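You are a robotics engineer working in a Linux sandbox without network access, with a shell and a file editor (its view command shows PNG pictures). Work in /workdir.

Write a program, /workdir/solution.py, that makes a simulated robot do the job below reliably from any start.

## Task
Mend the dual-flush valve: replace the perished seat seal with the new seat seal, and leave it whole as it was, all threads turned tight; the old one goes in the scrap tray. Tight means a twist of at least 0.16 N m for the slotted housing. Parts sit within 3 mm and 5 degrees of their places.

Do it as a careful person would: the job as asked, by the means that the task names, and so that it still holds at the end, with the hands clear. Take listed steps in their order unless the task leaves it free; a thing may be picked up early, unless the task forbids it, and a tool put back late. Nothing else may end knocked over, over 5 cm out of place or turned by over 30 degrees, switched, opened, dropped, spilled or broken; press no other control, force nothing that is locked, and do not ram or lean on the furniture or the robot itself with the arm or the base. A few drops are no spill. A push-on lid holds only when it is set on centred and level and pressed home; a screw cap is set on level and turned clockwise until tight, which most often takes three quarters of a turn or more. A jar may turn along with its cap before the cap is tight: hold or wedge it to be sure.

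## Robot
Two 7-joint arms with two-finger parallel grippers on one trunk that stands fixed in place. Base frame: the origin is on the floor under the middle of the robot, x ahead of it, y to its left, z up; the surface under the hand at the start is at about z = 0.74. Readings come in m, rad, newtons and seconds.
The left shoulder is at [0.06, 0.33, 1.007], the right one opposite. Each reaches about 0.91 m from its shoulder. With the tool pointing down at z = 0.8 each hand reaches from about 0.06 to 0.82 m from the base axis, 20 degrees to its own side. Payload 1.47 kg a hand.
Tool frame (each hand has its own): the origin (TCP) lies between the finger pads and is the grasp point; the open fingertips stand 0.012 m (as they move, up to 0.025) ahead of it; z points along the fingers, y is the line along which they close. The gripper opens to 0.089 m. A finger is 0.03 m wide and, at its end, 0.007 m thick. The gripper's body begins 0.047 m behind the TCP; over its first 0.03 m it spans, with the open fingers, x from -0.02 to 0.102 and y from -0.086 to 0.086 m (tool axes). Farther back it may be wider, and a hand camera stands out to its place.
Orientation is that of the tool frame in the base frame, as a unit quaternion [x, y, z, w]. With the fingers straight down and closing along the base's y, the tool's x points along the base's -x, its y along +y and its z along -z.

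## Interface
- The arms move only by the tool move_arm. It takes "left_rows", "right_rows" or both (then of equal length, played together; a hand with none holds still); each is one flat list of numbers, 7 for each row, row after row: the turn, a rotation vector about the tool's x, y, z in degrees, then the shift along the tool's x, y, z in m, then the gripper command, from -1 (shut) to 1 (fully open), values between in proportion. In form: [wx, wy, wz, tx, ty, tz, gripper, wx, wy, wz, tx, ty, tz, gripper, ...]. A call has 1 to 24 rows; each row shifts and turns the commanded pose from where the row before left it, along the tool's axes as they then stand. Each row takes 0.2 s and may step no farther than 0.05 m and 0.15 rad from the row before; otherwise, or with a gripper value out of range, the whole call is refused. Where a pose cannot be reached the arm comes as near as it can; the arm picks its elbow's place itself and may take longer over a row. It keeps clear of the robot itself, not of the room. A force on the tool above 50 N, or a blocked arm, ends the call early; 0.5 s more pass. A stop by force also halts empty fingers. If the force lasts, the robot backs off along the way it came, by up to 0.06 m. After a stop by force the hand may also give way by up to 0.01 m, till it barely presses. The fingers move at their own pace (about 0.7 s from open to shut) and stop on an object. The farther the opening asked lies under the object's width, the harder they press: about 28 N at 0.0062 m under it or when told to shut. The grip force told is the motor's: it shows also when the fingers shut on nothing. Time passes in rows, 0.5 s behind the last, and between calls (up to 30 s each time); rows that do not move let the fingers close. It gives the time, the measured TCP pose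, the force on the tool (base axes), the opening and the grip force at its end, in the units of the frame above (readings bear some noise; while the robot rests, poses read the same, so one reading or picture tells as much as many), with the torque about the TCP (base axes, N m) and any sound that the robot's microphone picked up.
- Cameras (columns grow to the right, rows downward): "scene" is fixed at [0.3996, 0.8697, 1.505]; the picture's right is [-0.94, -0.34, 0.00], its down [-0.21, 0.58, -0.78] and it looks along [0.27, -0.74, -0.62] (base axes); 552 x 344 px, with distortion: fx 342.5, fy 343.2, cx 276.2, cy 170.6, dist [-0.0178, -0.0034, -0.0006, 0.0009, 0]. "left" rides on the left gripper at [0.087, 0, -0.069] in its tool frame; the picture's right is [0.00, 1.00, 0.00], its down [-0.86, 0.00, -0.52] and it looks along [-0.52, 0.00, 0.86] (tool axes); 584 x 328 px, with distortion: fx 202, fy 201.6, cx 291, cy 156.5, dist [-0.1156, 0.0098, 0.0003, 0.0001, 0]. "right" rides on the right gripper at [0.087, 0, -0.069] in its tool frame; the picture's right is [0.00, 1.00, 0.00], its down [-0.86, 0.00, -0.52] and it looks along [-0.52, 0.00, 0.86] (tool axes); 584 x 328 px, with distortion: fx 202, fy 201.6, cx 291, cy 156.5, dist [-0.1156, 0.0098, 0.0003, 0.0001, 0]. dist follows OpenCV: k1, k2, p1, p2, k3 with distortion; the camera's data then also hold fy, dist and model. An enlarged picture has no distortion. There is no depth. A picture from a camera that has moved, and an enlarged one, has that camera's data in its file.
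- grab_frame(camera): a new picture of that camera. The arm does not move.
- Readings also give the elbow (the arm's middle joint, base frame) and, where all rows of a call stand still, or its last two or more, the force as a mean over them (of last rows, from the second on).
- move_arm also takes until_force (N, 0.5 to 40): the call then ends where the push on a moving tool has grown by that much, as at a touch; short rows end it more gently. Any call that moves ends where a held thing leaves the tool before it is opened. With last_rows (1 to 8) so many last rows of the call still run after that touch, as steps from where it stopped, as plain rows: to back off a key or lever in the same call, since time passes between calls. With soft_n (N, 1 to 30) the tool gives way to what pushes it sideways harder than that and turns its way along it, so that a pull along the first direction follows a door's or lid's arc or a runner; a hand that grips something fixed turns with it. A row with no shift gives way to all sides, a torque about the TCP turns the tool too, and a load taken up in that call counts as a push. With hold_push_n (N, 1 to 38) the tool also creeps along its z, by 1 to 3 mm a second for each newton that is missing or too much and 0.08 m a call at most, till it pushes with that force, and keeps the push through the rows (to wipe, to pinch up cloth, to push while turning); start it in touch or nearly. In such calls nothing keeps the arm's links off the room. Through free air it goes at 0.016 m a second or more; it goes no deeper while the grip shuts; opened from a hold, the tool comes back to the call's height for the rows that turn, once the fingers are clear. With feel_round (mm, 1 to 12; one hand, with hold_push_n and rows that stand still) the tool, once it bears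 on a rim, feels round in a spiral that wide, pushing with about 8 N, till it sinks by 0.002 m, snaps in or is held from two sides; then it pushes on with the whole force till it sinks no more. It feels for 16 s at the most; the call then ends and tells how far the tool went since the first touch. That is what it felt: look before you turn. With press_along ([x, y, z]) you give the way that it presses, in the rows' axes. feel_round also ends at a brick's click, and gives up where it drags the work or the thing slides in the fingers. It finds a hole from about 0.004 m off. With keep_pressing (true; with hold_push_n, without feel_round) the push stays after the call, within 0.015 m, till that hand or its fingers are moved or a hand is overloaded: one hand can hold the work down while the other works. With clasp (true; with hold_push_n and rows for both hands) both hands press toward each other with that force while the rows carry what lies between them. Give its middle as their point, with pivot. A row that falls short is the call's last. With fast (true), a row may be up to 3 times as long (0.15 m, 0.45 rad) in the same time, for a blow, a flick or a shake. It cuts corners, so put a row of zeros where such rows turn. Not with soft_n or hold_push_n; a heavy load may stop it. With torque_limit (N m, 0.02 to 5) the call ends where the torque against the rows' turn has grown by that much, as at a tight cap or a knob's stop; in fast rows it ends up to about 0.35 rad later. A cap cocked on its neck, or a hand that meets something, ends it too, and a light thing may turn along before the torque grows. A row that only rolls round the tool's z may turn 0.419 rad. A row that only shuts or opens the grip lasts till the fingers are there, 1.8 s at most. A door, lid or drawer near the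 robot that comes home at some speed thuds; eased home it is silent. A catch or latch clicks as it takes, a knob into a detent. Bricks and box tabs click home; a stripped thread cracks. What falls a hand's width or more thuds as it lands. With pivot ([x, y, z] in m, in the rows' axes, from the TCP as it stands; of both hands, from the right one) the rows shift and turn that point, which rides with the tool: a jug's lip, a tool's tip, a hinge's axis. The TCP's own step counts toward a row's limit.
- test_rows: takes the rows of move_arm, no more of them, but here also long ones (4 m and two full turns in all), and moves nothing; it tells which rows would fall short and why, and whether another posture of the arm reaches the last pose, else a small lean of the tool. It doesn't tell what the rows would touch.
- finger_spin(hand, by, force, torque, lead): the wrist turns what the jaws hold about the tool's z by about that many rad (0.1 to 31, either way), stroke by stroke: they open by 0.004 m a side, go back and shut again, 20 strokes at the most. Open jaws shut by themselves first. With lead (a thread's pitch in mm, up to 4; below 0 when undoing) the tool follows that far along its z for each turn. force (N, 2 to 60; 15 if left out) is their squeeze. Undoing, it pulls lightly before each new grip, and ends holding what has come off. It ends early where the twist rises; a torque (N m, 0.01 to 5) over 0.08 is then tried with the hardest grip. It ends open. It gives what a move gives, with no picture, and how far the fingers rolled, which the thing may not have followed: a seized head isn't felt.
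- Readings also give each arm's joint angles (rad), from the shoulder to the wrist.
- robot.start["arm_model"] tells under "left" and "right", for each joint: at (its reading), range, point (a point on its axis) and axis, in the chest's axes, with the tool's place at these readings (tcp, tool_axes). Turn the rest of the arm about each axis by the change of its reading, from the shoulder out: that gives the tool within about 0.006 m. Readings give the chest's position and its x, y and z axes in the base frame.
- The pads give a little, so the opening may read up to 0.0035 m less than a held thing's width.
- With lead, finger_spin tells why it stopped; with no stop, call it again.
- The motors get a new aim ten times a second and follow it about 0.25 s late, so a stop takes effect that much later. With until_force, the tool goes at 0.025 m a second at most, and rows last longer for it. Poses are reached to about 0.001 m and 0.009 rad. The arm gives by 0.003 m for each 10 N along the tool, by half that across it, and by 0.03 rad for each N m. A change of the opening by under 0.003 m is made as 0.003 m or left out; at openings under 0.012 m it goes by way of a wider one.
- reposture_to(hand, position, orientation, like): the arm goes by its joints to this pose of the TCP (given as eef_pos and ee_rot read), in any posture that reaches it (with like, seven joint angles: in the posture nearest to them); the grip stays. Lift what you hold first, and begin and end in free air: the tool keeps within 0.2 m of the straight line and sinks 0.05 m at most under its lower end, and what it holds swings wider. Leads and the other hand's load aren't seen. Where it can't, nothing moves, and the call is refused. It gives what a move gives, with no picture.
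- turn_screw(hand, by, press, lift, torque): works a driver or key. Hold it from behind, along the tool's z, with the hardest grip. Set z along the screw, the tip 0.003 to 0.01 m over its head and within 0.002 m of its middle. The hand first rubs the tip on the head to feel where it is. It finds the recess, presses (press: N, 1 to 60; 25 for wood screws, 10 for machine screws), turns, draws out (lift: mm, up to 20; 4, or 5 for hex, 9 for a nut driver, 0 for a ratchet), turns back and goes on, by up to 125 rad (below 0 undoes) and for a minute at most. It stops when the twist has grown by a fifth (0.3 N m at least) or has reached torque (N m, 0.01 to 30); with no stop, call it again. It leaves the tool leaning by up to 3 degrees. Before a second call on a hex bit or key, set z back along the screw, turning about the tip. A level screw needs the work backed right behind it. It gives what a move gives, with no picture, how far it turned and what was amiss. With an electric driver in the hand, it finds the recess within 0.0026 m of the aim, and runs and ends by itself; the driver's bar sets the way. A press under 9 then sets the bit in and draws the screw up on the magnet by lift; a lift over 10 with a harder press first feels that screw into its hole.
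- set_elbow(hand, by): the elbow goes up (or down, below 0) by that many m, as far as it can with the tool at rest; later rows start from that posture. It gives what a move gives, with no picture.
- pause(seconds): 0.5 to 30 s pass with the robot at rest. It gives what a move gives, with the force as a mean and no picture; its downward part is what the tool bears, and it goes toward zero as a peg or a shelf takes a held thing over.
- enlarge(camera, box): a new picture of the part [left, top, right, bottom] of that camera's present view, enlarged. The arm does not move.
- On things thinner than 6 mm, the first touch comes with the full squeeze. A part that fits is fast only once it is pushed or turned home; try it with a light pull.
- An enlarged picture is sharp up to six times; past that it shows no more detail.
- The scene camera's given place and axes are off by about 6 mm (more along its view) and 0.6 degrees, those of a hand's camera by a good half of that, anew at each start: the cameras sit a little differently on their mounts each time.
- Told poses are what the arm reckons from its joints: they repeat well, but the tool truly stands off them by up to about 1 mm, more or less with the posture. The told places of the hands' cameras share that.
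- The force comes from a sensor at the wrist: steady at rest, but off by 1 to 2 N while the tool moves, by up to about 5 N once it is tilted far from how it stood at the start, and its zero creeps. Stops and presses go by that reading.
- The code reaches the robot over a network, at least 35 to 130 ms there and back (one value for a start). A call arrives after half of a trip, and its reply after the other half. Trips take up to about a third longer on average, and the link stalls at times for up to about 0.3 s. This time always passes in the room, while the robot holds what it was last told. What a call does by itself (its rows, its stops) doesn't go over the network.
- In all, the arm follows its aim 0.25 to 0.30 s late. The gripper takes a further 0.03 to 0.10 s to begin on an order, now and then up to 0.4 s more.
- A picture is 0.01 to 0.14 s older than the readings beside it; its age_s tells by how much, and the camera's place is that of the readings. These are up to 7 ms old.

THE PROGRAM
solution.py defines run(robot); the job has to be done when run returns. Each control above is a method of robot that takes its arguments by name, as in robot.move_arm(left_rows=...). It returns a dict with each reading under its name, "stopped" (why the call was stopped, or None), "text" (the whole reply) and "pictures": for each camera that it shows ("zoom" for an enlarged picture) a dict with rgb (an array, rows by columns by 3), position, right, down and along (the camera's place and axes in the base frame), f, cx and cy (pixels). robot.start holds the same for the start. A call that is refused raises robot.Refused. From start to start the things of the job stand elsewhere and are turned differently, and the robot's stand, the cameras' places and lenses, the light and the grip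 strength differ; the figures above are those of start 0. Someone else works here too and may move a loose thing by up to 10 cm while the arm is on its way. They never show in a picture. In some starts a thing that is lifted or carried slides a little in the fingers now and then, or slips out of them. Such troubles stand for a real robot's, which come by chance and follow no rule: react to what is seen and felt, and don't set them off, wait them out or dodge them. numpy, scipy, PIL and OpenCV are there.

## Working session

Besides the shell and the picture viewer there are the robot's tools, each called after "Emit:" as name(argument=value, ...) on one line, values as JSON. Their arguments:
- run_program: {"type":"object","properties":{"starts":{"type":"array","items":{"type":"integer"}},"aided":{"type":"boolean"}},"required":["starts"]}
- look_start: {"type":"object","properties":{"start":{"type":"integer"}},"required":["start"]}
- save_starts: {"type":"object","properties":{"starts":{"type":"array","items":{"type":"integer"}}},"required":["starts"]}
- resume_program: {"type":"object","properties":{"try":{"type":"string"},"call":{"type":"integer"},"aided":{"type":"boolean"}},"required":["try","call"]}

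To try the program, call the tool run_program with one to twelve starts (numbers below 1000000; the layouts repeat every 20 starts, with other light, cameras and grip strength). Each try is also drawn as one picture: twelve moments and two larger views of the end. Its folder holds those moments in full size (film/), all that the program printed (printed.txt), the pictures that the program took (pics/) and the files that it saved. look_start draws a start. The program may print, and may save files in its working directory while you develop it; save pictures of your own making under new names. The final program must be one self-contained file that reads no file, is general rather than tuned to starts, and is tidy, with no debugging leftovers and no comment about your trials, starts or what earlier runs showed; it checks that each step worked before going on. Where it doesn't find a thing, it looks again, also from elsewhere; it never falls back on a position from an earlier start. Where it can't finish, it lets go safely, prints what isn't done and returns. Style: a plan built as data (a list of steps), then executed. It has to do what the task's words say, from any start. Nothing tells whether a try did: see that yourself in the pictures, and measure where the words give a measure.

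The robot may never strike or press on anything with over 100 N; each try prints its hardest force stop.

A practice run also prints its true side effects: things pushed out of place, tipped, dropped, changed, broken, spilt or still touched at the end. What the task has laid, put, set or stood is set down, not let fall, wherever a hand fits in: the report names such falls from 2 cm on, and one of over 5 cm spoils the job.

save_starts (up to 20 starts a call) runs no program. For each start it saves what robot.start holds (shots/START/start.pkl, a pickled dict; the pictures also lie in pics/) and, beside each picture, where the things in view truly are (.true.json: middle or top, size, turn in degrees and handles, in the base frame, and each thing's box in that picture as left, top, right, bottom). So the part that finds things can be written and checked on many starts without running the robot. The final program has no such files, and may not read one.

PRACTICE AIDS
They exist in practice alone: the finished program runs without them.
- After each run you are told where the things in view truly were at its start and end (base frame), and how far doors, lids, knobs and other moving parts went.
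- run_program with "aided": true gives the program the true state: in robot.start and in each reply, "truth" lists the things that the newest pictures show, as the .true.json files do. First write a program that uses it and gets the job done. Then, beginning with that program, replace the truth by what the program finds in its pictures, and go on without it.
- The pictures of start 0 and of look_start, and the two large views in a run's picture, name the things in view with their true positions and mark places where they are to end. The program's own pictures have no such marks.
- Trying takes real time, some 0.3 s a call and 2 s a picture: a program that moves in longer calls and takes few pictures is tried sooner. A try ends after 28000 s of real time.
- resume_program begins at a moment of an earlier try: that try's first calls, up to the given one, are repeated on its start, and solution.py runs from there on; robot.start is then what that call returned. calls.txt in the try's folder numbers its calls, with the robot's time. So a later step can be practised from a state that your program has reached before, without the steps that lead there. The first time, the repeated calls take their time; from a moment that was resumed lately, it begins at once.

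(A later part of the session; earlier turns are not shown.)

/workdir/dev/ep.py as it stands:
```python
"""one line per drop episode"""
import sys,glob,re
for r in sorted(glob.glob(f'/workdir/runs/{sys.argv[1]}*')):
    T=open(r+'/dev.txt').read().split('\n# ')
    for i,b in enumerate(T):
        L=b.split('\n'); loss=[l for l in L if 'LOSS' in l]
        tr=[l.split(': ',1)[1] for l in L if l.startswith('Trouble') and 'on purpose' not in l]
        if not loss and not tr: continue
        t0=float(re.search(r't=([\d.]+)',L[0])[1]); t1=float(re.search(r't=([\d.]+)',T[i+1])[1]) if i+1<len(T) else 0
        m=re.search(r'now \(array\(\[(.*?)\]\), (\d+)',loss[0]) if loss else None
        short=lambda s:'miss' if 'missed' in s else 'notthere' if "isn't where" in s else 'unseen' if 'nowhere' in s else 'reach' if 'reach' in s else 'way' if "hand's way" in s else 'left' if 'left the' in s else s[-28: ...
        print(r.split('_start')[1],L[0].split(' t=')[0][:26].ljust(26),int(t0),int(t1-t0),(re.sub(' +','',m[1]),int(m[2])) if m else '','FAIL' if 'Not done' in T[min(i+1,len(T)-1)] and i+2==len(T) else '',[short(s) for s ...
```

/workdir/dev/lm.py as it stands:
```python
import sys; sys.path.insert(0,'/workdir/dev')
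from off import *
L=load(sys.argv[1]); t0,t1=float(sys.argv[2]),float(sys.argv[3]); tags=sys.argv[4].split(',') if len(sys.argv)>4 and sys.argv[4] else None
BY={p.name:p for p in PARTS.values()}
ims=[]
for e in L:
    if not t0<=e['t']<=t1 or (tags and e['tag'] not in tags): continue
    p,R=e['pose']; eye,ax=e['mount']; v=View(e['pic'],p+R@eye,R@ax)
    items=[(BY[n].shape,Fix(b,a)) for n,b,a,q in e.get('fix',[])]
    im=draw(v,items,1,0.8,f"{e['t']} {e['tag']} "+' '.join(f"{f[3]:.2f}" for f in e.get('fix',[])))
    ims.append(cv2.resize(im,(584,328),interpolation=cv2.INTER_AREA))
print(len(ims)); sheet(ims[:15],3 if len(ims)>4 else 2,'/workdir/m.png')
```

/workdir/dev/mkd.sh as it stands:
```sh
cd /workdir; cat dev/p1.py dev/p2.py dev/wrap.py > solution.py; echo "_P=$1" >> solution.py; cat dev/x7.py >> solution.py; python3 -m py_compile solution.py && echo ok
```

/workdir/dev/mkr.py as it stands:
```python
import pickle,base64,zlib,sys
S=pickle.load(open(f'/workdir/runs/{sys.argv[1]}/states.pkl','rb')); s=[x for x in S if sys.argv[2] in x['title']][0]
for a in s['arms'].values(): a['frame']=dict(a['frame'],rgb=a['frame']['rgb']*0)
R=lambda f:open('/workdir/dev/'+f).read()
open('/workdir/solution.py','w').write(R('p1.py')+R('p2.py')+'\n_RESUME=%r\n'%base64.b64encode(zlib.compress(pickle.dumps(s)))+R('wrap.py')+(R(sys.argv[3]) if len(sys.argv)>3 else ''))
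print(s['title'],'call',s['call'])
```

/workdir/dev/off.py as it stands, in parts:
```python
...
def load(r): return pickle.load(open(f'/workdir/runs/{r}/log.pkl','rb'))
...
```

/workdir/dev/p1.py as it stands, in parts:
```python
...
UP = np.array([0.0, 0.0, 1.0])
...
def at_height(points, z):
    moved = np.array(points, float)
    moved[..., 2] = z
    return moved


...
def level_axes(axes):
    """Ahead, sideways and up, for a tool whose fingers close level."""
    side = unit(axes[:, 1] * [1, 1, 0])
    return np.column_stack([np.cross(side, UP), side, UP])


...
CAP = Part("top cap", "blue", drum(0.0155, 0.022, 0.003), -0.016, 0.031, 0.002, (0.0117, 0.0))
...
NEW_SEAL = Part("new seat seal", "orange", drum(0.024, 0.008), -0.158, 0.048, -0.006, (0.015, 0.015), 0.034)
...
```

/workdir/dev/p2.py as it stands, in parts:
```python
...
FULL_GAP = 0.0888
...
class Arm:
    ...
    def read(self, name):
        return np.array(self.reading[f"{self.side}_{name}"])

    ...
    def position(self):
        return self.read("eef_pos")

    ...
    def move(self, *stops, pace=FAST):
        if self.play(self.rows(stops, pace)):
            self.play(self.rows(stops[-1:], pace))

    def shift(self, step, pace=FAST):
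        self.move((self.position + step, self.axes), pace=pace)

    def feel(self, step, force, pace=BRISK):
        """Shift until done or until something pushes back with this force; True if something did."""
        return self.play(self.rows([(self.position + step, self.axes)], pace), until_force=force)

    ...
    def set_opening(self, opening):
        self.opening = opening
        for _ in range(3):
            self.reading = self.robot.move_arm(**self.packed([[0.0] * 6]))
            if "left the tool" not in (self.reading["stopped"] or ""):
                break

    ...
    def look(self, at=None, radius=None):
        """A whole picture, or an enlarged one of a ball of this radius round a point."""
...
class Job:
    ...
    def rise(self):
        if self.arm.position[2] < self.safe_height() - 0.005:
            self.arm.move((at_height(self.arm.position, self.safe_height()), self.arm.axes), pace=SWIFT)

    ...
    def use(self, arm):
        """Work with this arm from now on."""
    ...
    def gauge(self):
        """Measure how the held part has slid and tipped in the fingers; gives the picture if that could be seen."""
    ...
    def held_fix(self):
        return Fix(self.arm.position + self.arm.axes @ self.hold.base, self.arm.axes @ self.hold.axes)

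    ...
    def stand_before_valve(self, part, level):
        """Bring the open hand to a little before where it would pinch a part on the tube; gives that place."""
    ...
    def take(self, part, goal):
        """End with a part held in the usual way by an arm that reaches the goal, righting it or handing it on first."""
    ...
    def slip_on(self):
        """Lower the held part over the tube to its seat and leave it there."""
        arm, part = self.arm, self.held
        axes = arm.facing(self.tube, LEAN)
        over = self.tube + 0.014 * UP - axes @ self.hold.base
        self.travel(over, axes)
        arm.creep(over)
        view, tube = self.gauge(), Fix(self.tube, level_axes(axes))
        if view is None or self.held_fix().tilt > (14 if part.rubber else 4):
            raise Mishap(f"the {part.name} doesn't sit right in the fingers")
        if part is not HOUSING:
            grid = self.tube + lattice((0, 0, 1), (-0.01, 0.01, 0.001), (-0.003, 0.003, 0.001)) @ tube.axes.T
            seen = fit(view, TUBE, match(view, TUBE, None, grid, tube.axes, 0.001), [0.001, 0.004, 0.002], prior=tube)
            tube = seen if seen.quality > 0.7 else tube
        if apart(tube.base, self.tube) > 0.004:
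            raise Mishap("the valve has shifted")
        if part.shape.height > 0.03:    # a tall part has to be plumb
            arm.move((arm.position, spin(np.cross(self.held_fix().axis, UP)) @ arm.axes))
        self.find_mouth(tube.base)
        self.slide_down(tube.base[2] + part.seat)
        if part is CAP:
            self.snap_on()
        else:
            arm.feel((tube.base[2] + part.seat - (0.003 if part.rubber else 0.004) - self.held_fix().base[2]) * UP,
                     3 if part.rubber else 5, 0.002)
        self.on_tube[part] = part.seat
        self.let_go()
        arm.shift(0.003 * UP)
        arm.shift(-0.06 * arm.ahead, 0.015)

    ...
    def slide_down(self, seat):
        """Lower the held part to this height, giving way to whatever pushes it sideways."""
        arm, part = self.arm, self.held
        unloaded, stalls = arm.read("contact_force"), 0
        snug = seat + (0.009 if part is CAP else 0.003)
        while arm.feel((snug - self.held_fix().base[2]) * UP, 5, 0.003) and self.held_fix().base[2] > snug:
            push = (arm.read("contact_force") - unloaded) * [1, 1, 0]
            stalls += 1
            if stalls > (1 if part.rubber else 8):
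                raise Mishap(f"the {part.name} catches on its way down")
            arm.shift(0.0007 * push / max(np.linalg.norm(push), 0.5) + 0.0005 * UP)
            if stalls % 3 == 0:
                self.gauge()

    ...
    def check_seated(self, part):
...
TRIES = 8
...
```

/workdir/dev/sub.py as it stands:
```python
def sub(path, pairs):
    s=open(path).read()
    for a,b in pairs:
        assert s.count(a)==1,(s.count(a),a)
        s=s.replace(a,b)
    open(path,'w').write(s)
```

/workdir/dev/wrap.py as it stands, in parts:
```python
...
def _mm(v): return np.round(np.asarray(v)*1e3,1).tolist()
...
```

```bash
cd /workdir; cat > dev/x11.py <<'E'

def _probe(job):
    arm=job.main; job.use(arm)
    job.stand_before_valve(NEW_SEAL,NEW_SEAL.seat+0.0)
    arm.set_opening(FULL_GAP)
    arm.look(job.tube+NEW_SEAL.seat*UP,0.025)
    arm.shift(0.03*UP+0.03*arm.ahead,0.01); arm.look(job.tube+NEW_SEAL.seat*UP,0.025)
    job.rise()
    job.take(NEW_SEAL,job.tube)
    def slide(seat):
        F=level_axes(arm.axes); centre=arm.position.copy(); f0=arm.read('contact_force')
        def note(tag,r): print(tag,r,'lev',_mm(job.held_fix().base[2]-seat),'xy',_mm((arm.position-centre)@F)[:2],((arm.read('contact_force')-f0)@F).round(1),arm.reading.get('heard',''),arm.gap)
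        z=arm.position[2]-(job.held_fix().base[2]-seat)
        arm.move((at_height(centre,z+0.008),arm.axes),pace=0.004); note('above',0)
        for dx,dy in ((0,0),(0.001,0),(0.002,0),(-0.001,0),(-0.002,0),(0,0.001),(0,-0.001),(0,0.002),(0,-0.002)):
            p=at_height(centre,z+0.008)+F@[dx,dy,0]
            arm.move((at_height(arm.position,z+0.008),arm.axes),(p,arm.axes),pace=0.003); arm.move((p,arm.axes))
            for f in (2,5):
                r=arm.feel(at_height(p,z-0.004)-arm.position,f,0.001); note(f'off {dx} {dy} push {f}',r)
        p=at_height(centre,z+0.008)
        arm.move((at_height(arm.position,z+0.008),arm.axes),(p,arm.axes),pace=0.003); arm.move((p,arm.axes))
        for f in (3,6,10,15):
            r=arm.feel(at_height(p,z-0.008)-arm.position,f,0.001); note(f'press {f}',r)
        r=arm.feel(0.008*UP,1.5,0.001); note('pull',r)
        job.gauge()
    job.slide_down=slide
    job.slip_on(); job.check_seated(NEW_SEAL)
PLAN=[('probe',_probe)]; TRIES=1
E
python3 dev/mkr.py 037_start74 "fit the new seal" x11.py
```

```text
fit the new seal call 201
```

Emit:
resume_program(try="037_start74", call=201, aided=true)

```text
start 74: the program crashed; ended at 603 s after 181 calls; force stops 0; side effects: none; picture: runs/040_start74/film.png
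truly, at the start (base frame, m): new seat seal middle [0.597, 0.278, 0.76], turned -55.0 degrees; stop collar middle [0.61, -0.04, 0.934], turned -90.0 degrees; slotted housing middle [0.61, -0.04, 0.865], turned -90.0 degrees; top cap middle [0.61, -0.04, 0.974], turned -90.0 degrees; perished seat seal middle [0.61, -0.04, 0.825], turned -90.0 degrees; scrap top [0.653, -0.28, 0.744], turned -89.0 degrees
truly, at the end (base frame, m): new seat seal middle [0.61, -0.041, 0.825], turned -85.0 degrees; lift disc middle [0.531, -0.38, 0.748], turned -124.0 degrees; half-flush float middle [0.311, 0.301, 0.76], turned -49.0 degrees; stop collar middle [0.453, 0.12, 0.749], turned -68.0 degrees; slotted housing middle [0.51, -0.479, 0.8], turned -121.0 degrees; perished seat seal middle [0.643, -0.283, 0.748], turned -113.0 degrees; scrap top [0.653, -0.279, 0.744], turned -89.0 degrees; repair stand middle [0.61, -0.04, 0.859], turned -90.0 degrees; scrap tray middle [0.653, -0.279, 0.757], turned -89.0 degrees; dual-flush valve leaflet middle [0.848, 0.016, 0.873], turned -86.0 degrees; new seal board middle [0.589, 0.271, 0.75], turned -55.0 degrees
Traceback (most recent call last):
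  File "solution.py", line 1760, in run
    open('dev.txt','w').write(buf.getvalue()); pickle.dump(_LOG,open('log.pkl','wb')); pickle.dump(_CALLS,open('calls.pkl','wb')); pickle.dump(_STATES,open('states.pkl','wb'))
                                                                                                                                   ~~~~~~~~~~~^^^^^^^^^^^^^^^^^^^^^^^^^^^^^^^^^
AttributeError: Can't get local object '_probe.<locals>.slide'
```

```bash
cd /workdir; cat runs/040_start74/dev.txt | cut -c1-170;  python3 dev/lm.py 040_start74 0 345
```

```text
# probe t=0 call=0
  spot new seat  t=342.1 q=1.00 tilt=0.0 err=[1.5, -0.1, -0.0] T=0 yaw=-55.0
  exam new seat  t=342.1 q=0.91 tilt=0.0 err=[0.9, 0.6, -0.0] T=0 yaw=-55.0
  choose left pick at [-0.02  0.32] d 0.54 lean 42 swing 16 room 105.9 cost 0.0 spent 1
  near new seat  t=350.4 q=1.00 tilt=0.0 err=[0.4, -0.0, 0.7] T=0 yaw=-55.0
  hand new seat  t=356.9 q=0.98 tilt=1.2 err=[-0.0, 0.2, 0.7] T=0 yaw=-55.0
     slide [-0.0, -0.0, -2.0] gap 0.0368 gf 4.9
  hand new seat  t=364.6 q=0.86 tilt=1.3 err=[-0.1, -0.5, 0.5] T=0 yaw=-84.0
     slide [0.2, -0.0, -1.9] gap 0.0368 gf 4.8
  tubeseen g=1.00 q=0.89 shift [0.2, -0.4, 0.5] err [0.1, 0.2, 0.4]
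  entry stops 0 left False
above 0 lev 151.8 xy [0.9, 0.2] [0.  0.  0.2]  0.0884
off 0 0 push 2 False lev 151.8 xy [0.3, -0.0] [0.3 0.3 0.1]  0.0884
off 0 0 push 5 False lev 151.8 xy [0.3, -0.0] [0.2 0.3 0.1]  0.0884
off 0.001 0 push 2 False lev 151.8 xy [0.7, 0.3] [-0.1  0.2  0.3]  0.0884
off 0.001 0 push 5 False lev 151.8 xy [0.9, 0.1] [0.  0.1 0.2]  0.0884
off 0.002 0 push 2 False lev 151.8 xy [2.1, -0.5] [-0.2  0.2  0.3]  0.0884
off 0.002 0 push 5 False lev 151.8 xy [2.1, -0.5] [-0.1  0.1  0.3]  0.0884
off -0.001 0 push 2 False lev 151.8 xy [-1.0, 0.4] [-0.3  0.2  0. ]  0.0884
off -0.001 0 push 5 False lev 151.8 xy [-1.0, 0.3] [0. 0. 0.]  0.0884
off -0.002 0 push 2 False lev 151.8 xy [-1.8, 0.1] [-0.1  0.1  0.1]  0.0884
off -0.002 0 push 5 False lev 151.8 xy [-1.9, -0.0] [-0.1  0.1  0.2]  0.0884
off 0 0.001 push 2 False lev 151.8 xy [0.3, 1.4] [0.  0.3 0. ]  0.0884
off 0 0.001 push 5 False lev 151.8 xy [0.1, 1.3] [ 0.2  0.3 -0.2]  0.0884
off 0 -0.001 push 2 False lev 151.8 xy [0.2, -1.3] [0.  0.1 0.1]  0.0884
off 0 -0.001 push 5 False lev 151.8 xy [-0.2, -1.3] [0.1 0.1 0.3]  0.0884
off 0 0.002 push 2 False lev 151.8 xy [0.5, 1.8] [0.  0.  0.2]  0.0884
off 0 0.002 push 5 False lev 151.8 xy [0.5, 1.8] [0.  0.  0.2]  0.0884
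off 0 -0.002 push 2 False lev 151.8 xy [-0.2, -2.0] [0. 0. 0.]  0.0884
off 0 -0.002 push 5 False lev 151.8 xy [-0.1, -1.8] [-0.1  0.1  0.1]  0.0884
press 3 False lev 151.8 xy [0.1, 0.4] [-0.1  0.2  0.3]  0.0884
press 6 False lev 151.8 xy [-1.1, 0.2] [-0.1  0.3  0.3]  0.0884
press 10 False lev 151.8 xy [0.6, -0.7] [-0.1  0.2  0.2]  0.0884
press 15 False lev 151.8 xy [0.2, 0.6] [0.1 0.1 0.1]  0.0884
pull False lev 151.8 xy [-0.2, 0.4] [ 0.   0.1 -0.3]  0.0884
  hand new seat  t=449.3 q=0.92 tilt=0.5 err=[0.4, 0.1, -0.1] T=0 yaw=-84.0
     slide [0.0, 0.1, -1.2] gap 0.0467 gf 21.3
  seat new seat  t=470.8 q=0.95 tilt=4.3 err=[-0.5, 0.4, 1.7] T=6 yaw=-84.0
     level 3.7
Trouble while trying to probe: the new seat seal isn't down on its seat
  mouth g=0.91 q=0.83 shift [0.4, 0.0, 0.0] err [0.6, 0.6, -0.0]
# probe t=486.1 call=105
  hand new seat  t=512.5 q=0.85 tilt=6.0 err=[-0.7, -0.3, 0.2] T=5 yaw=-82.0
     slide [0.9, 0.0, -3.5] gap 0.0368 gf 5.0
  hand new seat  t=516.4 q=0.91 tilt=6.7 err=[-1.2, -0.1, 0.1] T=5 yaw=-82.0
     slide [1.0, -0.0, -3.5] gap 0.0368 gf 5.0
  tubeseen g=0.99 q=0.96 shift [-0.1, -0.4, -0.4] err [0.1, 0.2, -0.4]
  entry stops 0 right True
above 0 lev 8.8 xy [0.1, 1.0] [-0.1 -0.1 -0.1]  0.0481
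off 0 0 push 2 True lev 1.6 xy [-0.4, 0.1] [-0.2 -0.1  0.3]  0.0481
off 0 0 push 5 True lev 1.5 xy [0.1, 0.3] [0.  0.  0.6]  0.0481
off 0.001 0 push 2 True lev 4.0 xy [1.6, 0.2] [-0.2  0.   0.3]  0.0481
off 0.001 0 push 5 True lev 2.4 xy [1.3, 0.0] [-0.  -0.1  0.7]  0.0481
off 0.002 0 push 2 True lev 3.4 xy [2.4, -0.2] [-1.1 -0.1 -0.3]  0.0481
off 0.002 0 push 5 True lev 2.5 xy [1.6, 0.1] [-0.3  0.2  0.4]  0.0481
off -0.001 0 push 2 True lev 2.9 xy [-0.4, -0.3] [-0.2 -0.1  0.2]  0.0481
off -0.001 0 push 5 True lev 1.4 xy [-0.9, 0.1] [-0.1 -0.1  0.6]  0.0481
off -0.002 0 push 2 True lev 4.3 xy [-1.7, 0.5] [ 0.6 -0.   0.3]  0.0481
off -0.002 0 push 5 True lev 1.0 xy [-1.3, 0.2] [1.1 0.3 0.9]  0.0481
off 0 0.001 push 2 True lev 2.6 xy [0.4, 0.5] [-0.4  0.3 -0.2]  0.0481
off 0 0.001 push 5 True lev 1.2 xy [0.2, 0.7] [-0.1  0.   0.6]  0.0481
off 0 -0.001 push 2 True lev 2.9 xy [-0.2, -1.4] [-0.4  0.3  0. ]  0.0481
off 0 -0.001 push 5 True lev 1.2 xy [-0.1, -0.5] [0.2 0.4 0.7]  0.0481
off 0 0.002 push 2 True lev 4.1 xy [-0.1, 1.5] [-0.1 -0.3  0.3]  0.0481
off 0 0.002 push 5 True lev 3.9 xy [-0.1, 1.3] [-0.3 -0.5  0.4]  0.0481
off 0 -0.002 push 2 True lev 2.4 xy [-0.4, -0.7] [0.1 0.5 0.4]  0.0481
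off 0 -0.002 push 5 True lev 2.3 xy [-0.4, -0.7] [0.2 1.2 0.5]  0.0481
press 3 True lev 1.2 xy [-0.4, -0.4] [0.  0.1 0.8]  0.0481
press 6 True lev 1.1 xy [-0.6, -0.2] [0.  0.  0.7]  0.0481
press 10 True lev -1.1 xy [0.1, 0.5] [-0.9  0.2  1.1]  0.0476
press 15 False lev -1.4 xy [0.1, 0.2] [-2.2 -0.4 11.2]  0.0476
pull True lev -1.1 xy [-0.2, -0.3] [0.4 0.5 0.6]  0.0476
  hand new seat  t=597.3 q=0.79 tilt=2.6 err=[0.2, 0.6, -0.3] T=0 yaw=-86.0
     slide [0.9, -0.2, -2.3] gap 0.0476 gf 20.7
  seat new seat  t=602.5 q=0.86 tilt=2.5 err=[0.6, 1.0, -0.8] T=0 yaw=-85.0
     level -0.8
Not done: 
5
```

View /workdir/m.png

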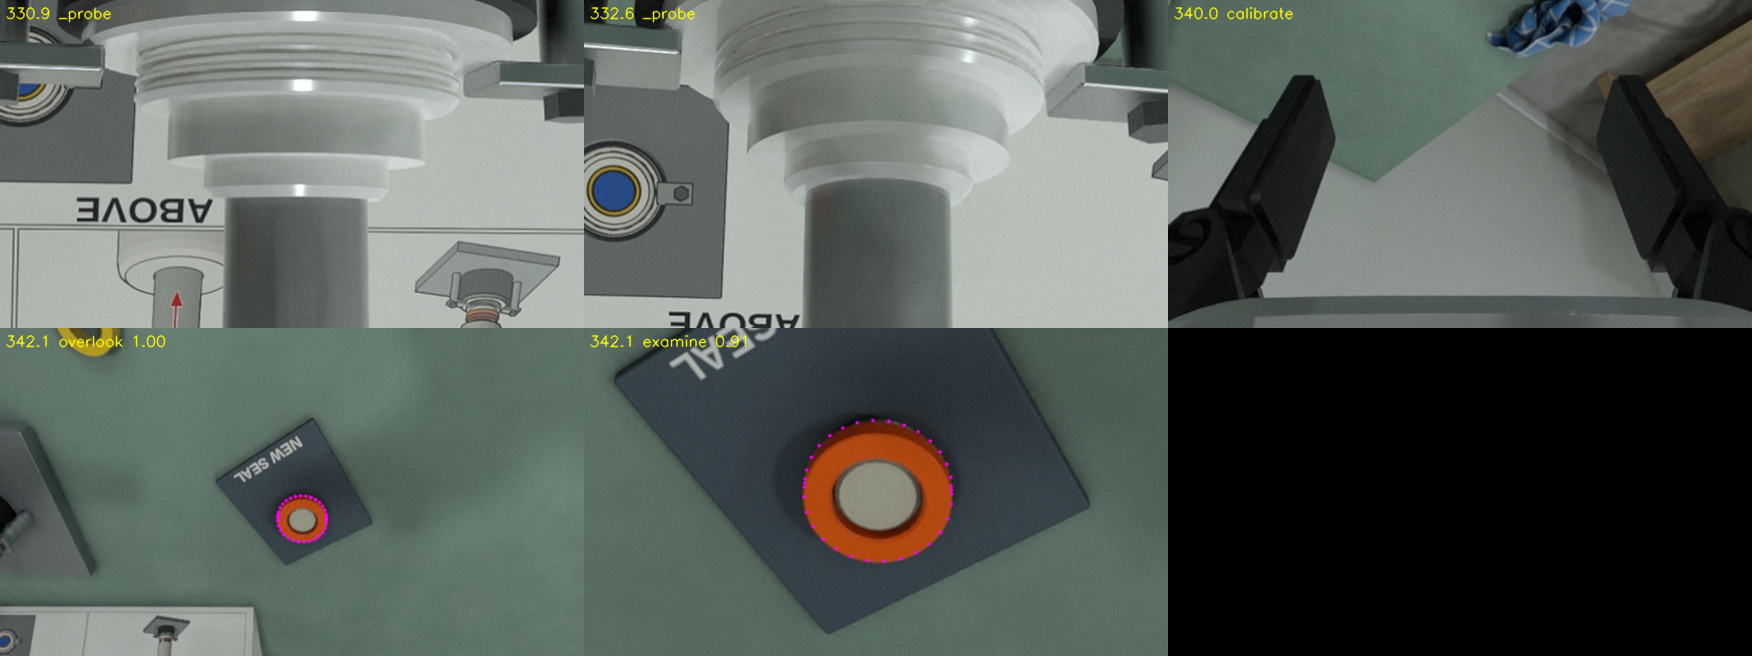

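```bash
cd /workdir; grep -n "catches" runs/0[23]*/dev.txt | cut -c1-160; for s in 10 15; do awk '/# fit the new seal/,/# fit the lift disc/' runs/039_start$s/dev.txt | cut -c1-170 | grep -B6 -A3 catches; done
```

```text
runs/029_start35/dev.txt:121:Trouble while trying to press on the top cap: the top cap catches on its way down
runs/029_start35/dev.txt:133:Trouble while trying to press on the top cap: the top cap catches on its way down
runs/029_start35/dev.txt:145:Trouble while trying to press on the top cap: the top cap catches on its way down
runs/029_start35/dev.txt:157:Trouble while trying to press on the top cap: the top cap catches on its way down
runs/030_start26/dev.txt:102:Trouble while trying to fit the ballast ring: the ballast ring catches on its way down
runs/030_start27/dev.txt:145:Trouble while trying to fit the ballast ring: the ballast ring catches on its way down
runs/030_start27/dev.txt:162:Trouble while trying to fit the ballast ring: the ballast ring catches on its way down
runs/030_start27/dev.txt:179:Trouble while trying to fit the ballast ring: the ballast ring catches on its way down
runs/030_start27/dev.txt:196:Trouble while trying to fit the ballast ring: the ballast ring catches on its way down
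runs/030_start27/dev.txt:213:Trouble while trying to fit the ballast ring: the ballast ring catches on its way down
runs/030_start27/dev.txt:230:Trouble while trying to fit the ballast ring: the ballast ring catches on its way down
runs/032_start42/dev.txt:110:Trouble while trying to fit the housing: the slotted housing catches on its way down
runs/032_start43/dev.txt:83:Trouble while trying to fit the new seal: the new seat seal catches on its way down
runs/032_start43/dev.txt:100:Trouble while trying to fit the new seal: the new seat seal catches on its way down
runs/032_start43/dev.txt:117:Trouble while trying to fit the new seal: the new seat seal catches on its way down
runs/033_start54/dev.txt:92:Trouble while trying to fit the lift disc: the lift disc catches on its way down
runs/039_start10/dev.txt:128:Trouble while trying to fit the new seal: the new seat seal catches on its way down
runs/039_start15/dev.txt:71:Trouble while trying to fit the new seal: the new seat seal catches on its way down
     slide [0.3, 0.0, -5.2] gap 0.0365 gf 5.4
  hand new seat  t=618.1 q=0.57 tilt=6.8 err=[0.6, -1.5, -0.6] T=10 yaw=-25.0
     slide [2.8, 0.0, -8.2] gap 0.0365 gf 5.4
  tubeseen g=1.00 q=0.98 shift [-0.3, 0.2, -0.7] err [1.1, -0.9, 0.1]
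   ! t=624.0 ['stopped in row 9 (right hand): the held thing left the tool; the commanded pose is now the measured one']
  entry stops 1 right True
Trouble while trying to fit the new seal: the new seat seal catches on its way down
  LOSS new seat seal t 641.1 hand at [-0.     0.003  0.087] now (array([ 0.001, -0.002,  0.088]), 12) True
Trouble while getting clear: the new seat seal has left the fingers
  LOSS new seat seal t 650.1 hand at [0.001 0.002 0.276] now (array([-0.   ,  0.001,  0.086]), 5) True
  hand new seat  t=355.4 q=0.52 tilt=2.3 err=[-5.9, 0.2, 3.4] T=164 yaw=11.0
     slide [-1.9, 0.0, -2.1] gap 0.0365 gf 6.3
  hand new seat  t=361.5 q=0.54 tilt=0.8 err=[-5.5, 0.7, 3.5] T=164 yaw=0.0
     slide [-1.9, 0.0, -2.1] gap 0.0365 gf 5.7
  tubeseen g=0.91 q=0.75 shift [-0.2, -0.1, -1.2] err [0.0, 0.7, -1.0]
  entry stops 1 right True
Trouble while trying to fit the new seal: the new seat seal catches on its way down
  LOSS new seat seal t 373.1 hand at [-0.002 -0.001  0.232] now (array([ 0.004, -0.001,  0.234]), 163) True
  hand new seat  t=377.6 q=0.48 tilt=0.8 err=[-6.2, -0.2, 2.7] T=164 yaw=-1.0
     slide [-2.1, -0.0, -3.7] gap 0.0365 gf 5.6
```

```bash
cd /workdir; python3 - <<'E'
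import sys; sys.path.insert(0,'dev')
from sub import sub
sub('dev/p2.py',[("""            arm.feel((tube.base[2] + part.seat - (0.003 if part.rubber else 0.004) - self.held_fix().base[2]) * UP,
                     3 if part.rubber else 5, 0.002)
""","""            arm.feel((tube.base[2] + part.seat - 0.005 - self.held_fix().base[2]) * UP, 10 if part.rubber else 5, 0.002)
"""),
("snug = seat + (0.009 if part is CAP else 0.003)","snug = seat + (0.009 if part is CAP or part.rubber else 0.003)")])
E
grep -n -B12 -A6 "out of reach" runs/039_start2/dev.txt | cut -c1-220 | head -120
```

```text
32-  hand slotted h t=168.4 q=0.85 tilt=0.5 err=[-0.5, -0.3, 0.2] T=0 yaw=-75.0
33-     slide [-2.1, -0.1, -0.7] gap 0.0577 gf 27.6
34-   ! t=172.4 ['heard: thud']
35-  DROP mode 0
36-Trouble while trying to take off the housing: dropped on purpose
37-  LOSS slotted housing t 175.0 hand at [-0.178  0.078  0.278] now (array([-0.209,  0.181,  0.028]), 90) True
38-  mouth g=0.77 q=0.82 shift [-0.0, 0.4, -0.0] err [0.5, 0.4, 0.5]
39-  spot slotted h t=181.8 q=1.00 tilt=90.0 err=[0.2, -1.9, 1.1] T=90 yaw=16.0 ax=100
40-  exam slotted h t=181.8 q=0.89 tilt=90.0 err=[0.8, 0.2, -1.5] T=90 yaw=16.0 ax=106
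41-  choose right pick at [-0.22  0.22] d 0.61 lean 22 swing 117 room 73.9 cost 0.058 spent 2
42-  near slotted h t=194.4 q=0.81 tilt=90.0 err=[-0.1, -0.5, 0.4] T=90 yaw=16.0 ax=105
43-  closed gap 0.0593 [1.09, 0.84, 0.03, 1.33, -0.36, 1.21, -0.82]
44:   ! t=204.4 ['right hand out of reach, approached as far as the arm can: row 6 (row 6: the arm is stretched; short by 0.017 m and 0.0 rad)']
45:Trouble while trying to take off the housing: a pose was out of reach
46-  LOSS slotted housing t 207.0 hand at [-0.172  0.133  0.308] now (array([-0.2  ,  0.177,  0.304]), 90) True
47:   ! t=210.4 ['right hand out of reach, approached as far as the arm can: row 3 (row 3: the arm is stretched; short by 0.005 m and 0.0 rad)']
48:Trouble while getting clear: a pose was out of reach
49-  LOSS slotted housing t 213.0 hand at [-0.173  0.132  0.314] now (array([-0.201,  0.176,  0.311]), 90) True
50:   ! t=216.3 ['right hand out of reach, approached as far as the arm can: row 2 (row 2: the arm is stretched; short by 0.005 m and 0.0 rad)']
51:Trouble while getting clear: a pose was out of reach
52-  LOSS slotted housing t 218.9 hand at [-0.173  0.131  0.317] now (array([-0.201,  0.174,  0.314]), 90) True
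53:   ! t=221.9 ['right hand out of reach, approached as far as the arm can: row 2 (row 2: the arm is stretched; short by 0.004 m and 0.0 rad)']
54:Trouble while getting clear: a pose was out of reach
55-  LOSS slotted housing t 224.5 hand at [-0.174  0.13   0.321] now (array([-0.202,  0.174,  0.319]), 90) True
56:   ! t=227.6 ['right hand out of reach, approached as far as the arm can: row 2 (row 2: the arm is stretched; short by 0.005 m and 0.0 rad)']
57:Trouble while getting clear: a pose was out of reach
58-  LOSS slotted housing t 230.2 hand at [-0.174  0.129  0.324] now (array([-0.202,  0.172,  0.321]), 90) True
59:   ! t=233.3 ['right hand out of reach, approached as far as the arm can: row 2 (row 2: the arm is stretched; short by 0.005 m and 0.0 rad)']
60:Trouble while getting clear: a pose was out of reach
61-  LOSS slotted housing t 235.8 hand at [-0.175  0.128  0.327] now (array([-0.203,  0.172,  0.324]), 90) True
62:   ! t=238.9 ['right hand out of reach, approached as far as the arm can: row 2 (row 2: the arm is stretched; short by 0.004 m and 0.0 rad)']
63:Trouble while getting clear: a pose was out of reach
64-  LOSS slotted housing t 241.5 hand at [-0.176  0.127  0.33 ] now (array([-0.204,  0.17 ,  0.328]), 90) True
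65:   ! t=244.6 ['right hand out of reach, approached as far as the arm can: row 2 (row 2: the arm is stretched; short by 0.005 m and 0.0 rad)']
66:Trouble while getting clear: a pose was out of reach
67-  LOSS slotted housing t 247.2 hand at [-0.176  0.125  0.334] now (array([-0.204,  0.168,  0.331]), 90) True
68:   ! t=250.4 ['right hand out of reach, approached as far as the arm can: row 3 (row 3: the arm is stretched; short by 0.006 m and 0.0 rad)']
69:Trouble while getting clear: a pose was out of reach
70:   ! t=251.3 ['right hand out of reach, approached as far as the arm can: row 1 (row 1: the arm is stretched; short by 0.026 m and 0.0 rad)']
71:Trouble while trying to take off the housing: a pose was out of reach
72-  LOSS slotted housing t 253.9 hand at [-0.176  0.123  0.342] now (array([-0.204,  0.166,  0.339]), 89) True
73-   ! t=256.0 ['test_rows', 'right hand would fall short: row 1 (row 1: the arm is stretched; short by 0.024 m and 0.0 rad; no clear posture reaches the last pose from here; it do']
74-  choose right lay at [-0.31  0.13] d 0.48 lean -68 swing 103 room 42.7 cost 0.041 spent 3
75-   ! t=285.4 ['reposture_to', '']
76-  mouth g=0.78 q=0.81 shift [-0.3, 0.6, -0.0] err [0.2, 0.6, 0.5]
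77-  spot slotted h t=290.7 q=1.00 tilt=0.0 err=[0.9, -0.9, 0.5] T=0 yaw=-22.0
```

```bash
cd /workdir; cat > dev/t13.py <<'E'
import sys,glob,pickle; sys.path.insert(0,'/workdir/dev')
import numpy as np
from scipy.spatial.transform import Rotation
for r in sorted(glob.glob('/workdir/runs/03*')):
    try: C=pickle.load(open(r+'/calls.pkl','rb'))
    except Exception: continue
    last=None
    for n,step,k,rep in C:
        if n=='move_arm' and 'out of reach' in rep['text']:
            side='left' if 'left hand out' in rep['text'] else 'right'
            p=np.array(rep[side+'_eef_pos']); R=Rotation.from_quat(rep[side+'_ee_rot']).as_matrix(); sh=np.array([0.06,0.33*(1 if side=='left' else -1),1.007])
            w=p-0.247*R[:,2]; l=[x for x in rep['text'].split('\n') if 'out of reach' in x][0]
            if last!=step: print(r[-12:],step[:22],rep['t'],'z',round(p[2],3),'wrist',round(np.linalg.norm(w-sh),3),np.round(rep[side+'_joint angles'],2),l[l.find('('):][:90])
            last=step
E
python3 dev/t13.py
```

```text
/030_start27 screw the housing tigh 1122.3 z 0.944 wrist 0.575 [ 0.73  1.16 -1.2   0.6  -2.1  -1.65 -0.  ] (row 6: joint 6 at its end (1 is at the shoulder); short by 0.005 m and 0.07 rad)
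/030_start27 take the hands clear 1356.8 z 1.029 wrist 0.577 [ 0.65  0.98 -0.83  0.47 -2.46 -1.67  0.12] (row 1: joint 6 at its end (1 is at the shoulder); short by 0.016 m and 0.0 rad)
/030_start32 screw the housing tigh 648.9 z 0.937 wrist 0.575 [ 0.11  1.18  0.15  0.28  3.   -1.67  3.07] (row 9: joint 5, 6, 7 at its end (1 is at the shoulder); short by 0.001 m and 0.192 rad)
s/031_start5 take off the top cap 286.8 z 0.796 wrist 0.312 [-2.28 -0.36  3.04  2.68  0.63 -0.62  3.07] (row 4: joint 3, 7 at its end (1 is at the shoulder); short by 0.007 m and 0.017 rad)
s/031_start8 take off the top cap 149.4 z 0.793 wrist 0.327 [-2.27 -0.4   3.05  2.63  0.6  -0.62  3.08] (row 5: joint 3, 7 at its end (1 is at the shoulder); short by 0.007 m and 0.017 rad)
s/031_start9 take off the top cap 134.7 z 0.797 wrist 0.315 [-2.1  -0.36  3.04  2.68  0.6  -0.62  3.08] (row 5: joint 3, 7 at its end (1 is at the shoulder); short by 0.007 m and 0.017 rad)
s/038_start2 fit the housing 2218.0 z 1.044 wrist 0.704 [ 0.09  0.96 -0.09  0.35  0.27  2.17  0.55] (row 1: the arm is stretched; short by 0.004 m and 0.0 rad)
s/038_start8 fit the ballast ring 856.6 z 0.794 wrist 0.413 [ 3.06 -0.54 -2.89  2.33 -0.57 -0.42 -3.06] (row 1: joint 1, 7 at its end (1 is at the shoulder); short by 0.004 m and 0.017 rad)
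/039_start11 fit the housing 906.7 z 0.854 wrist 0.448 [ 3.06 -1.47 -1.56  2.17 -2.2   1.31 -1.78] (row 7: joint 1 at its end (1 is at the shoulder); short by 0.003 m and 0.0 rad)
s/039_start2 take off the housing 204.4 z 1.062 wrist 0.71 [ 1.14  0.95  0.01  0.34 -0.36  2.05 -1.09] (row 6: the arm is stretched; short by 0.017 m and 0.0 rad)
s/039_start6 take off the housing 278.9 z 1.104 wrist 0.724 [ 0.38  0.99  0.03  0.43  0.76  1.41 -1.22] (row 7: the arm is stretched; short by 0.018 m and 0.0 rad)
```

```bash
cd /workdir; python3 dev/ep.py 039 | cut -c1-230
```

```text
1 take off the housing       127 4178 ('0.04,-0.049,-0.711', 90) FAIL ['unseen', 'unseen', 'unseen', 'unseen', 'unseen', 'unseen', 'unseen']
10 take off the top cap       15 114 ('-0.061,0.014,0.033', 90)  ['miss']
10 take off the stop collar   130 97 ('-0.066,-0.053,0.026', 180)  ['left']
10 take off the housing       286 117 ('-0.135,-0.11,0.028', 90)  []
10 fit the new seal           557 137 ('-0.067,0.254,0.008', 11)  ['seal catches on its way down', 'left']
10 fit the float              746 126 ('-0.122,0.05,0.022', 90)  []
10 fit the stop collar        1028 92 ('-0.086,-0.101,0.008', 180)  ['miss']
11 take off the top cap       14 60 ('-0.102,-0.005,0.01', 0)  []
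11 take off the stop collar   74 65 ('-0.055,-0.046,0.026', 0)  []
11 take off the ballast ring  229 67 ('-0.086,-0.111,0.005', 0)  []
11 fit the new seal           426 116 ('0.01,0.262,0.019', 25)  ['left']
11 fit the lift disc          542 223 ('-0.149,-0.192,0.007', 0)  ['miss']
11 fit the ballast ring       817 73 ('-0.199,-0.115,0.005', 180)  []
11 fit the housing            890 263 ('-0.209,-0.327,0.028', 90)  ['reach']
12 take off the ballast ring  163 62 ('-0.063,-0.136,0.006', 0)  []
12 lay the perished seal in t 299 71 ('-0.078,0.164,0.004', 0)  []
12 fit the lift disc          419 75 ('-0.091,0.183,0.008', 0)  []
12 fit the float              494 127 ('-0.206,-0.573,0.023', 90)  []
13 take off the float         196 65 ('-0.223,-0.217,0.019', 0)  []
13 lay the perished seal in t 298 76 ('-0.063,-0.07,0.021', 0)  []
13 fit the new seal           383 126 ('0.048,0.146,0.003', 0)  [" seal isn't down on its seat"]
13 press on the top cap       802 120 ('-0.144,0.001,0.01', 0)  ['miss']
14 take off the ballast ring  164 402 ('-0.116,0.098,0.005', 0)  ['left']
14 fit the ballast ring       873 77 ('-0.141,0.115,0.005', 0)  []
15 fit the new seal           307 143 ('-0.037,0.128,0.008', 169)  ['seal catches on its way down']
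15 fit the ballast ring       548 388 ('-0.149,0.11,0.018', 90)  []
2 take off the top cap       14 56 ('-0.101,-0.015,0.01', 0)  []
2 take off the housing       153 171 ('-0.209,0.181,0.028', 90)  ['reach', 'reach', 'reach', 'reach', 'reach', 'reach', 'reach', 'reach', 'reach', 'reach']
2 take off the ballast ring  325 59 ('-0.136,-0.015,0.005', 0)  []
2 fit the ballast ring       654 1447 ('-0.231,0.576,0.017', 90) FAIL ['way', 'notthere', 'he place of the ballast ring', 'notthere', 'notthere', 'notthere', 'notthere']
3 take off the stop collar   44 607 ('-0.511,-0.242,-0.731', 180) FAIL ['unseen', 'unseen', 'unseen', 'unseen', 'unseen', 'unseen', 'unseen']
6 take off the housing       130 252 ('0.16,0.254,0.029', 90)  ['place of the slotted housing', 'left', 'reach', 'reach', 'reach', 'reach', 'reach', 'reach']
6 take off the lift disc     450 125 ('-0.071,0.166,0.008', 180)  []
6 fit the new seal           618 255 ('-0.004,0.176,0.004', 0)  [" seal isn't down on its seat", " seal isn't down on its seat", " seal isn't down on its seat", " seal isn't down on its seat"]
6 fit the ballast ring       969 71 ('-0.159,0.25,0.006', 0)  ['left']
6 fit the housing            1041 137 ('-0.067,0.182,0.029', 90)  []
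6 press on the top cap       1275 535 ('-0.041,0.036,0.029', 0) FAIL ['way', 'notthere', 'notthere', 'notthere', 'notthere', 'miss', ' at the place of the top cap']
7 take off the top cap       15 140 ('-0.056,-0.021,0.029', 0)  ['notthere']
7 take off the housing       247 140 ('-0.212,-0.515,0.029', 90)  []
7 lay the perished seal in t 501 759 ('-0.016,-0.292,0.027', 117) FAIL ['way', 'way', 'way', 'notthere', 'way', 'notthere', 'way']
9 take off the top cap       14 161 ('-0.165,0.027,0.01', 180)  []
9 take off the float         324 114 ('-0.089,0.211,0.022', 90)  []
9 take off the lift disc     438 67 ('-0.001,-0.001,0.096', 0)  []
9 lay the perished seal in t 505 123 ('-0.001,-0.001,0.084', 0)  []
9 fit the stop collar        940 84 ('-0.074,-0.022,0.026', 180)  ['miss']
9 press on the top cap       1024 77 ('-0.112,-0.03,0.01', 0)  []
```

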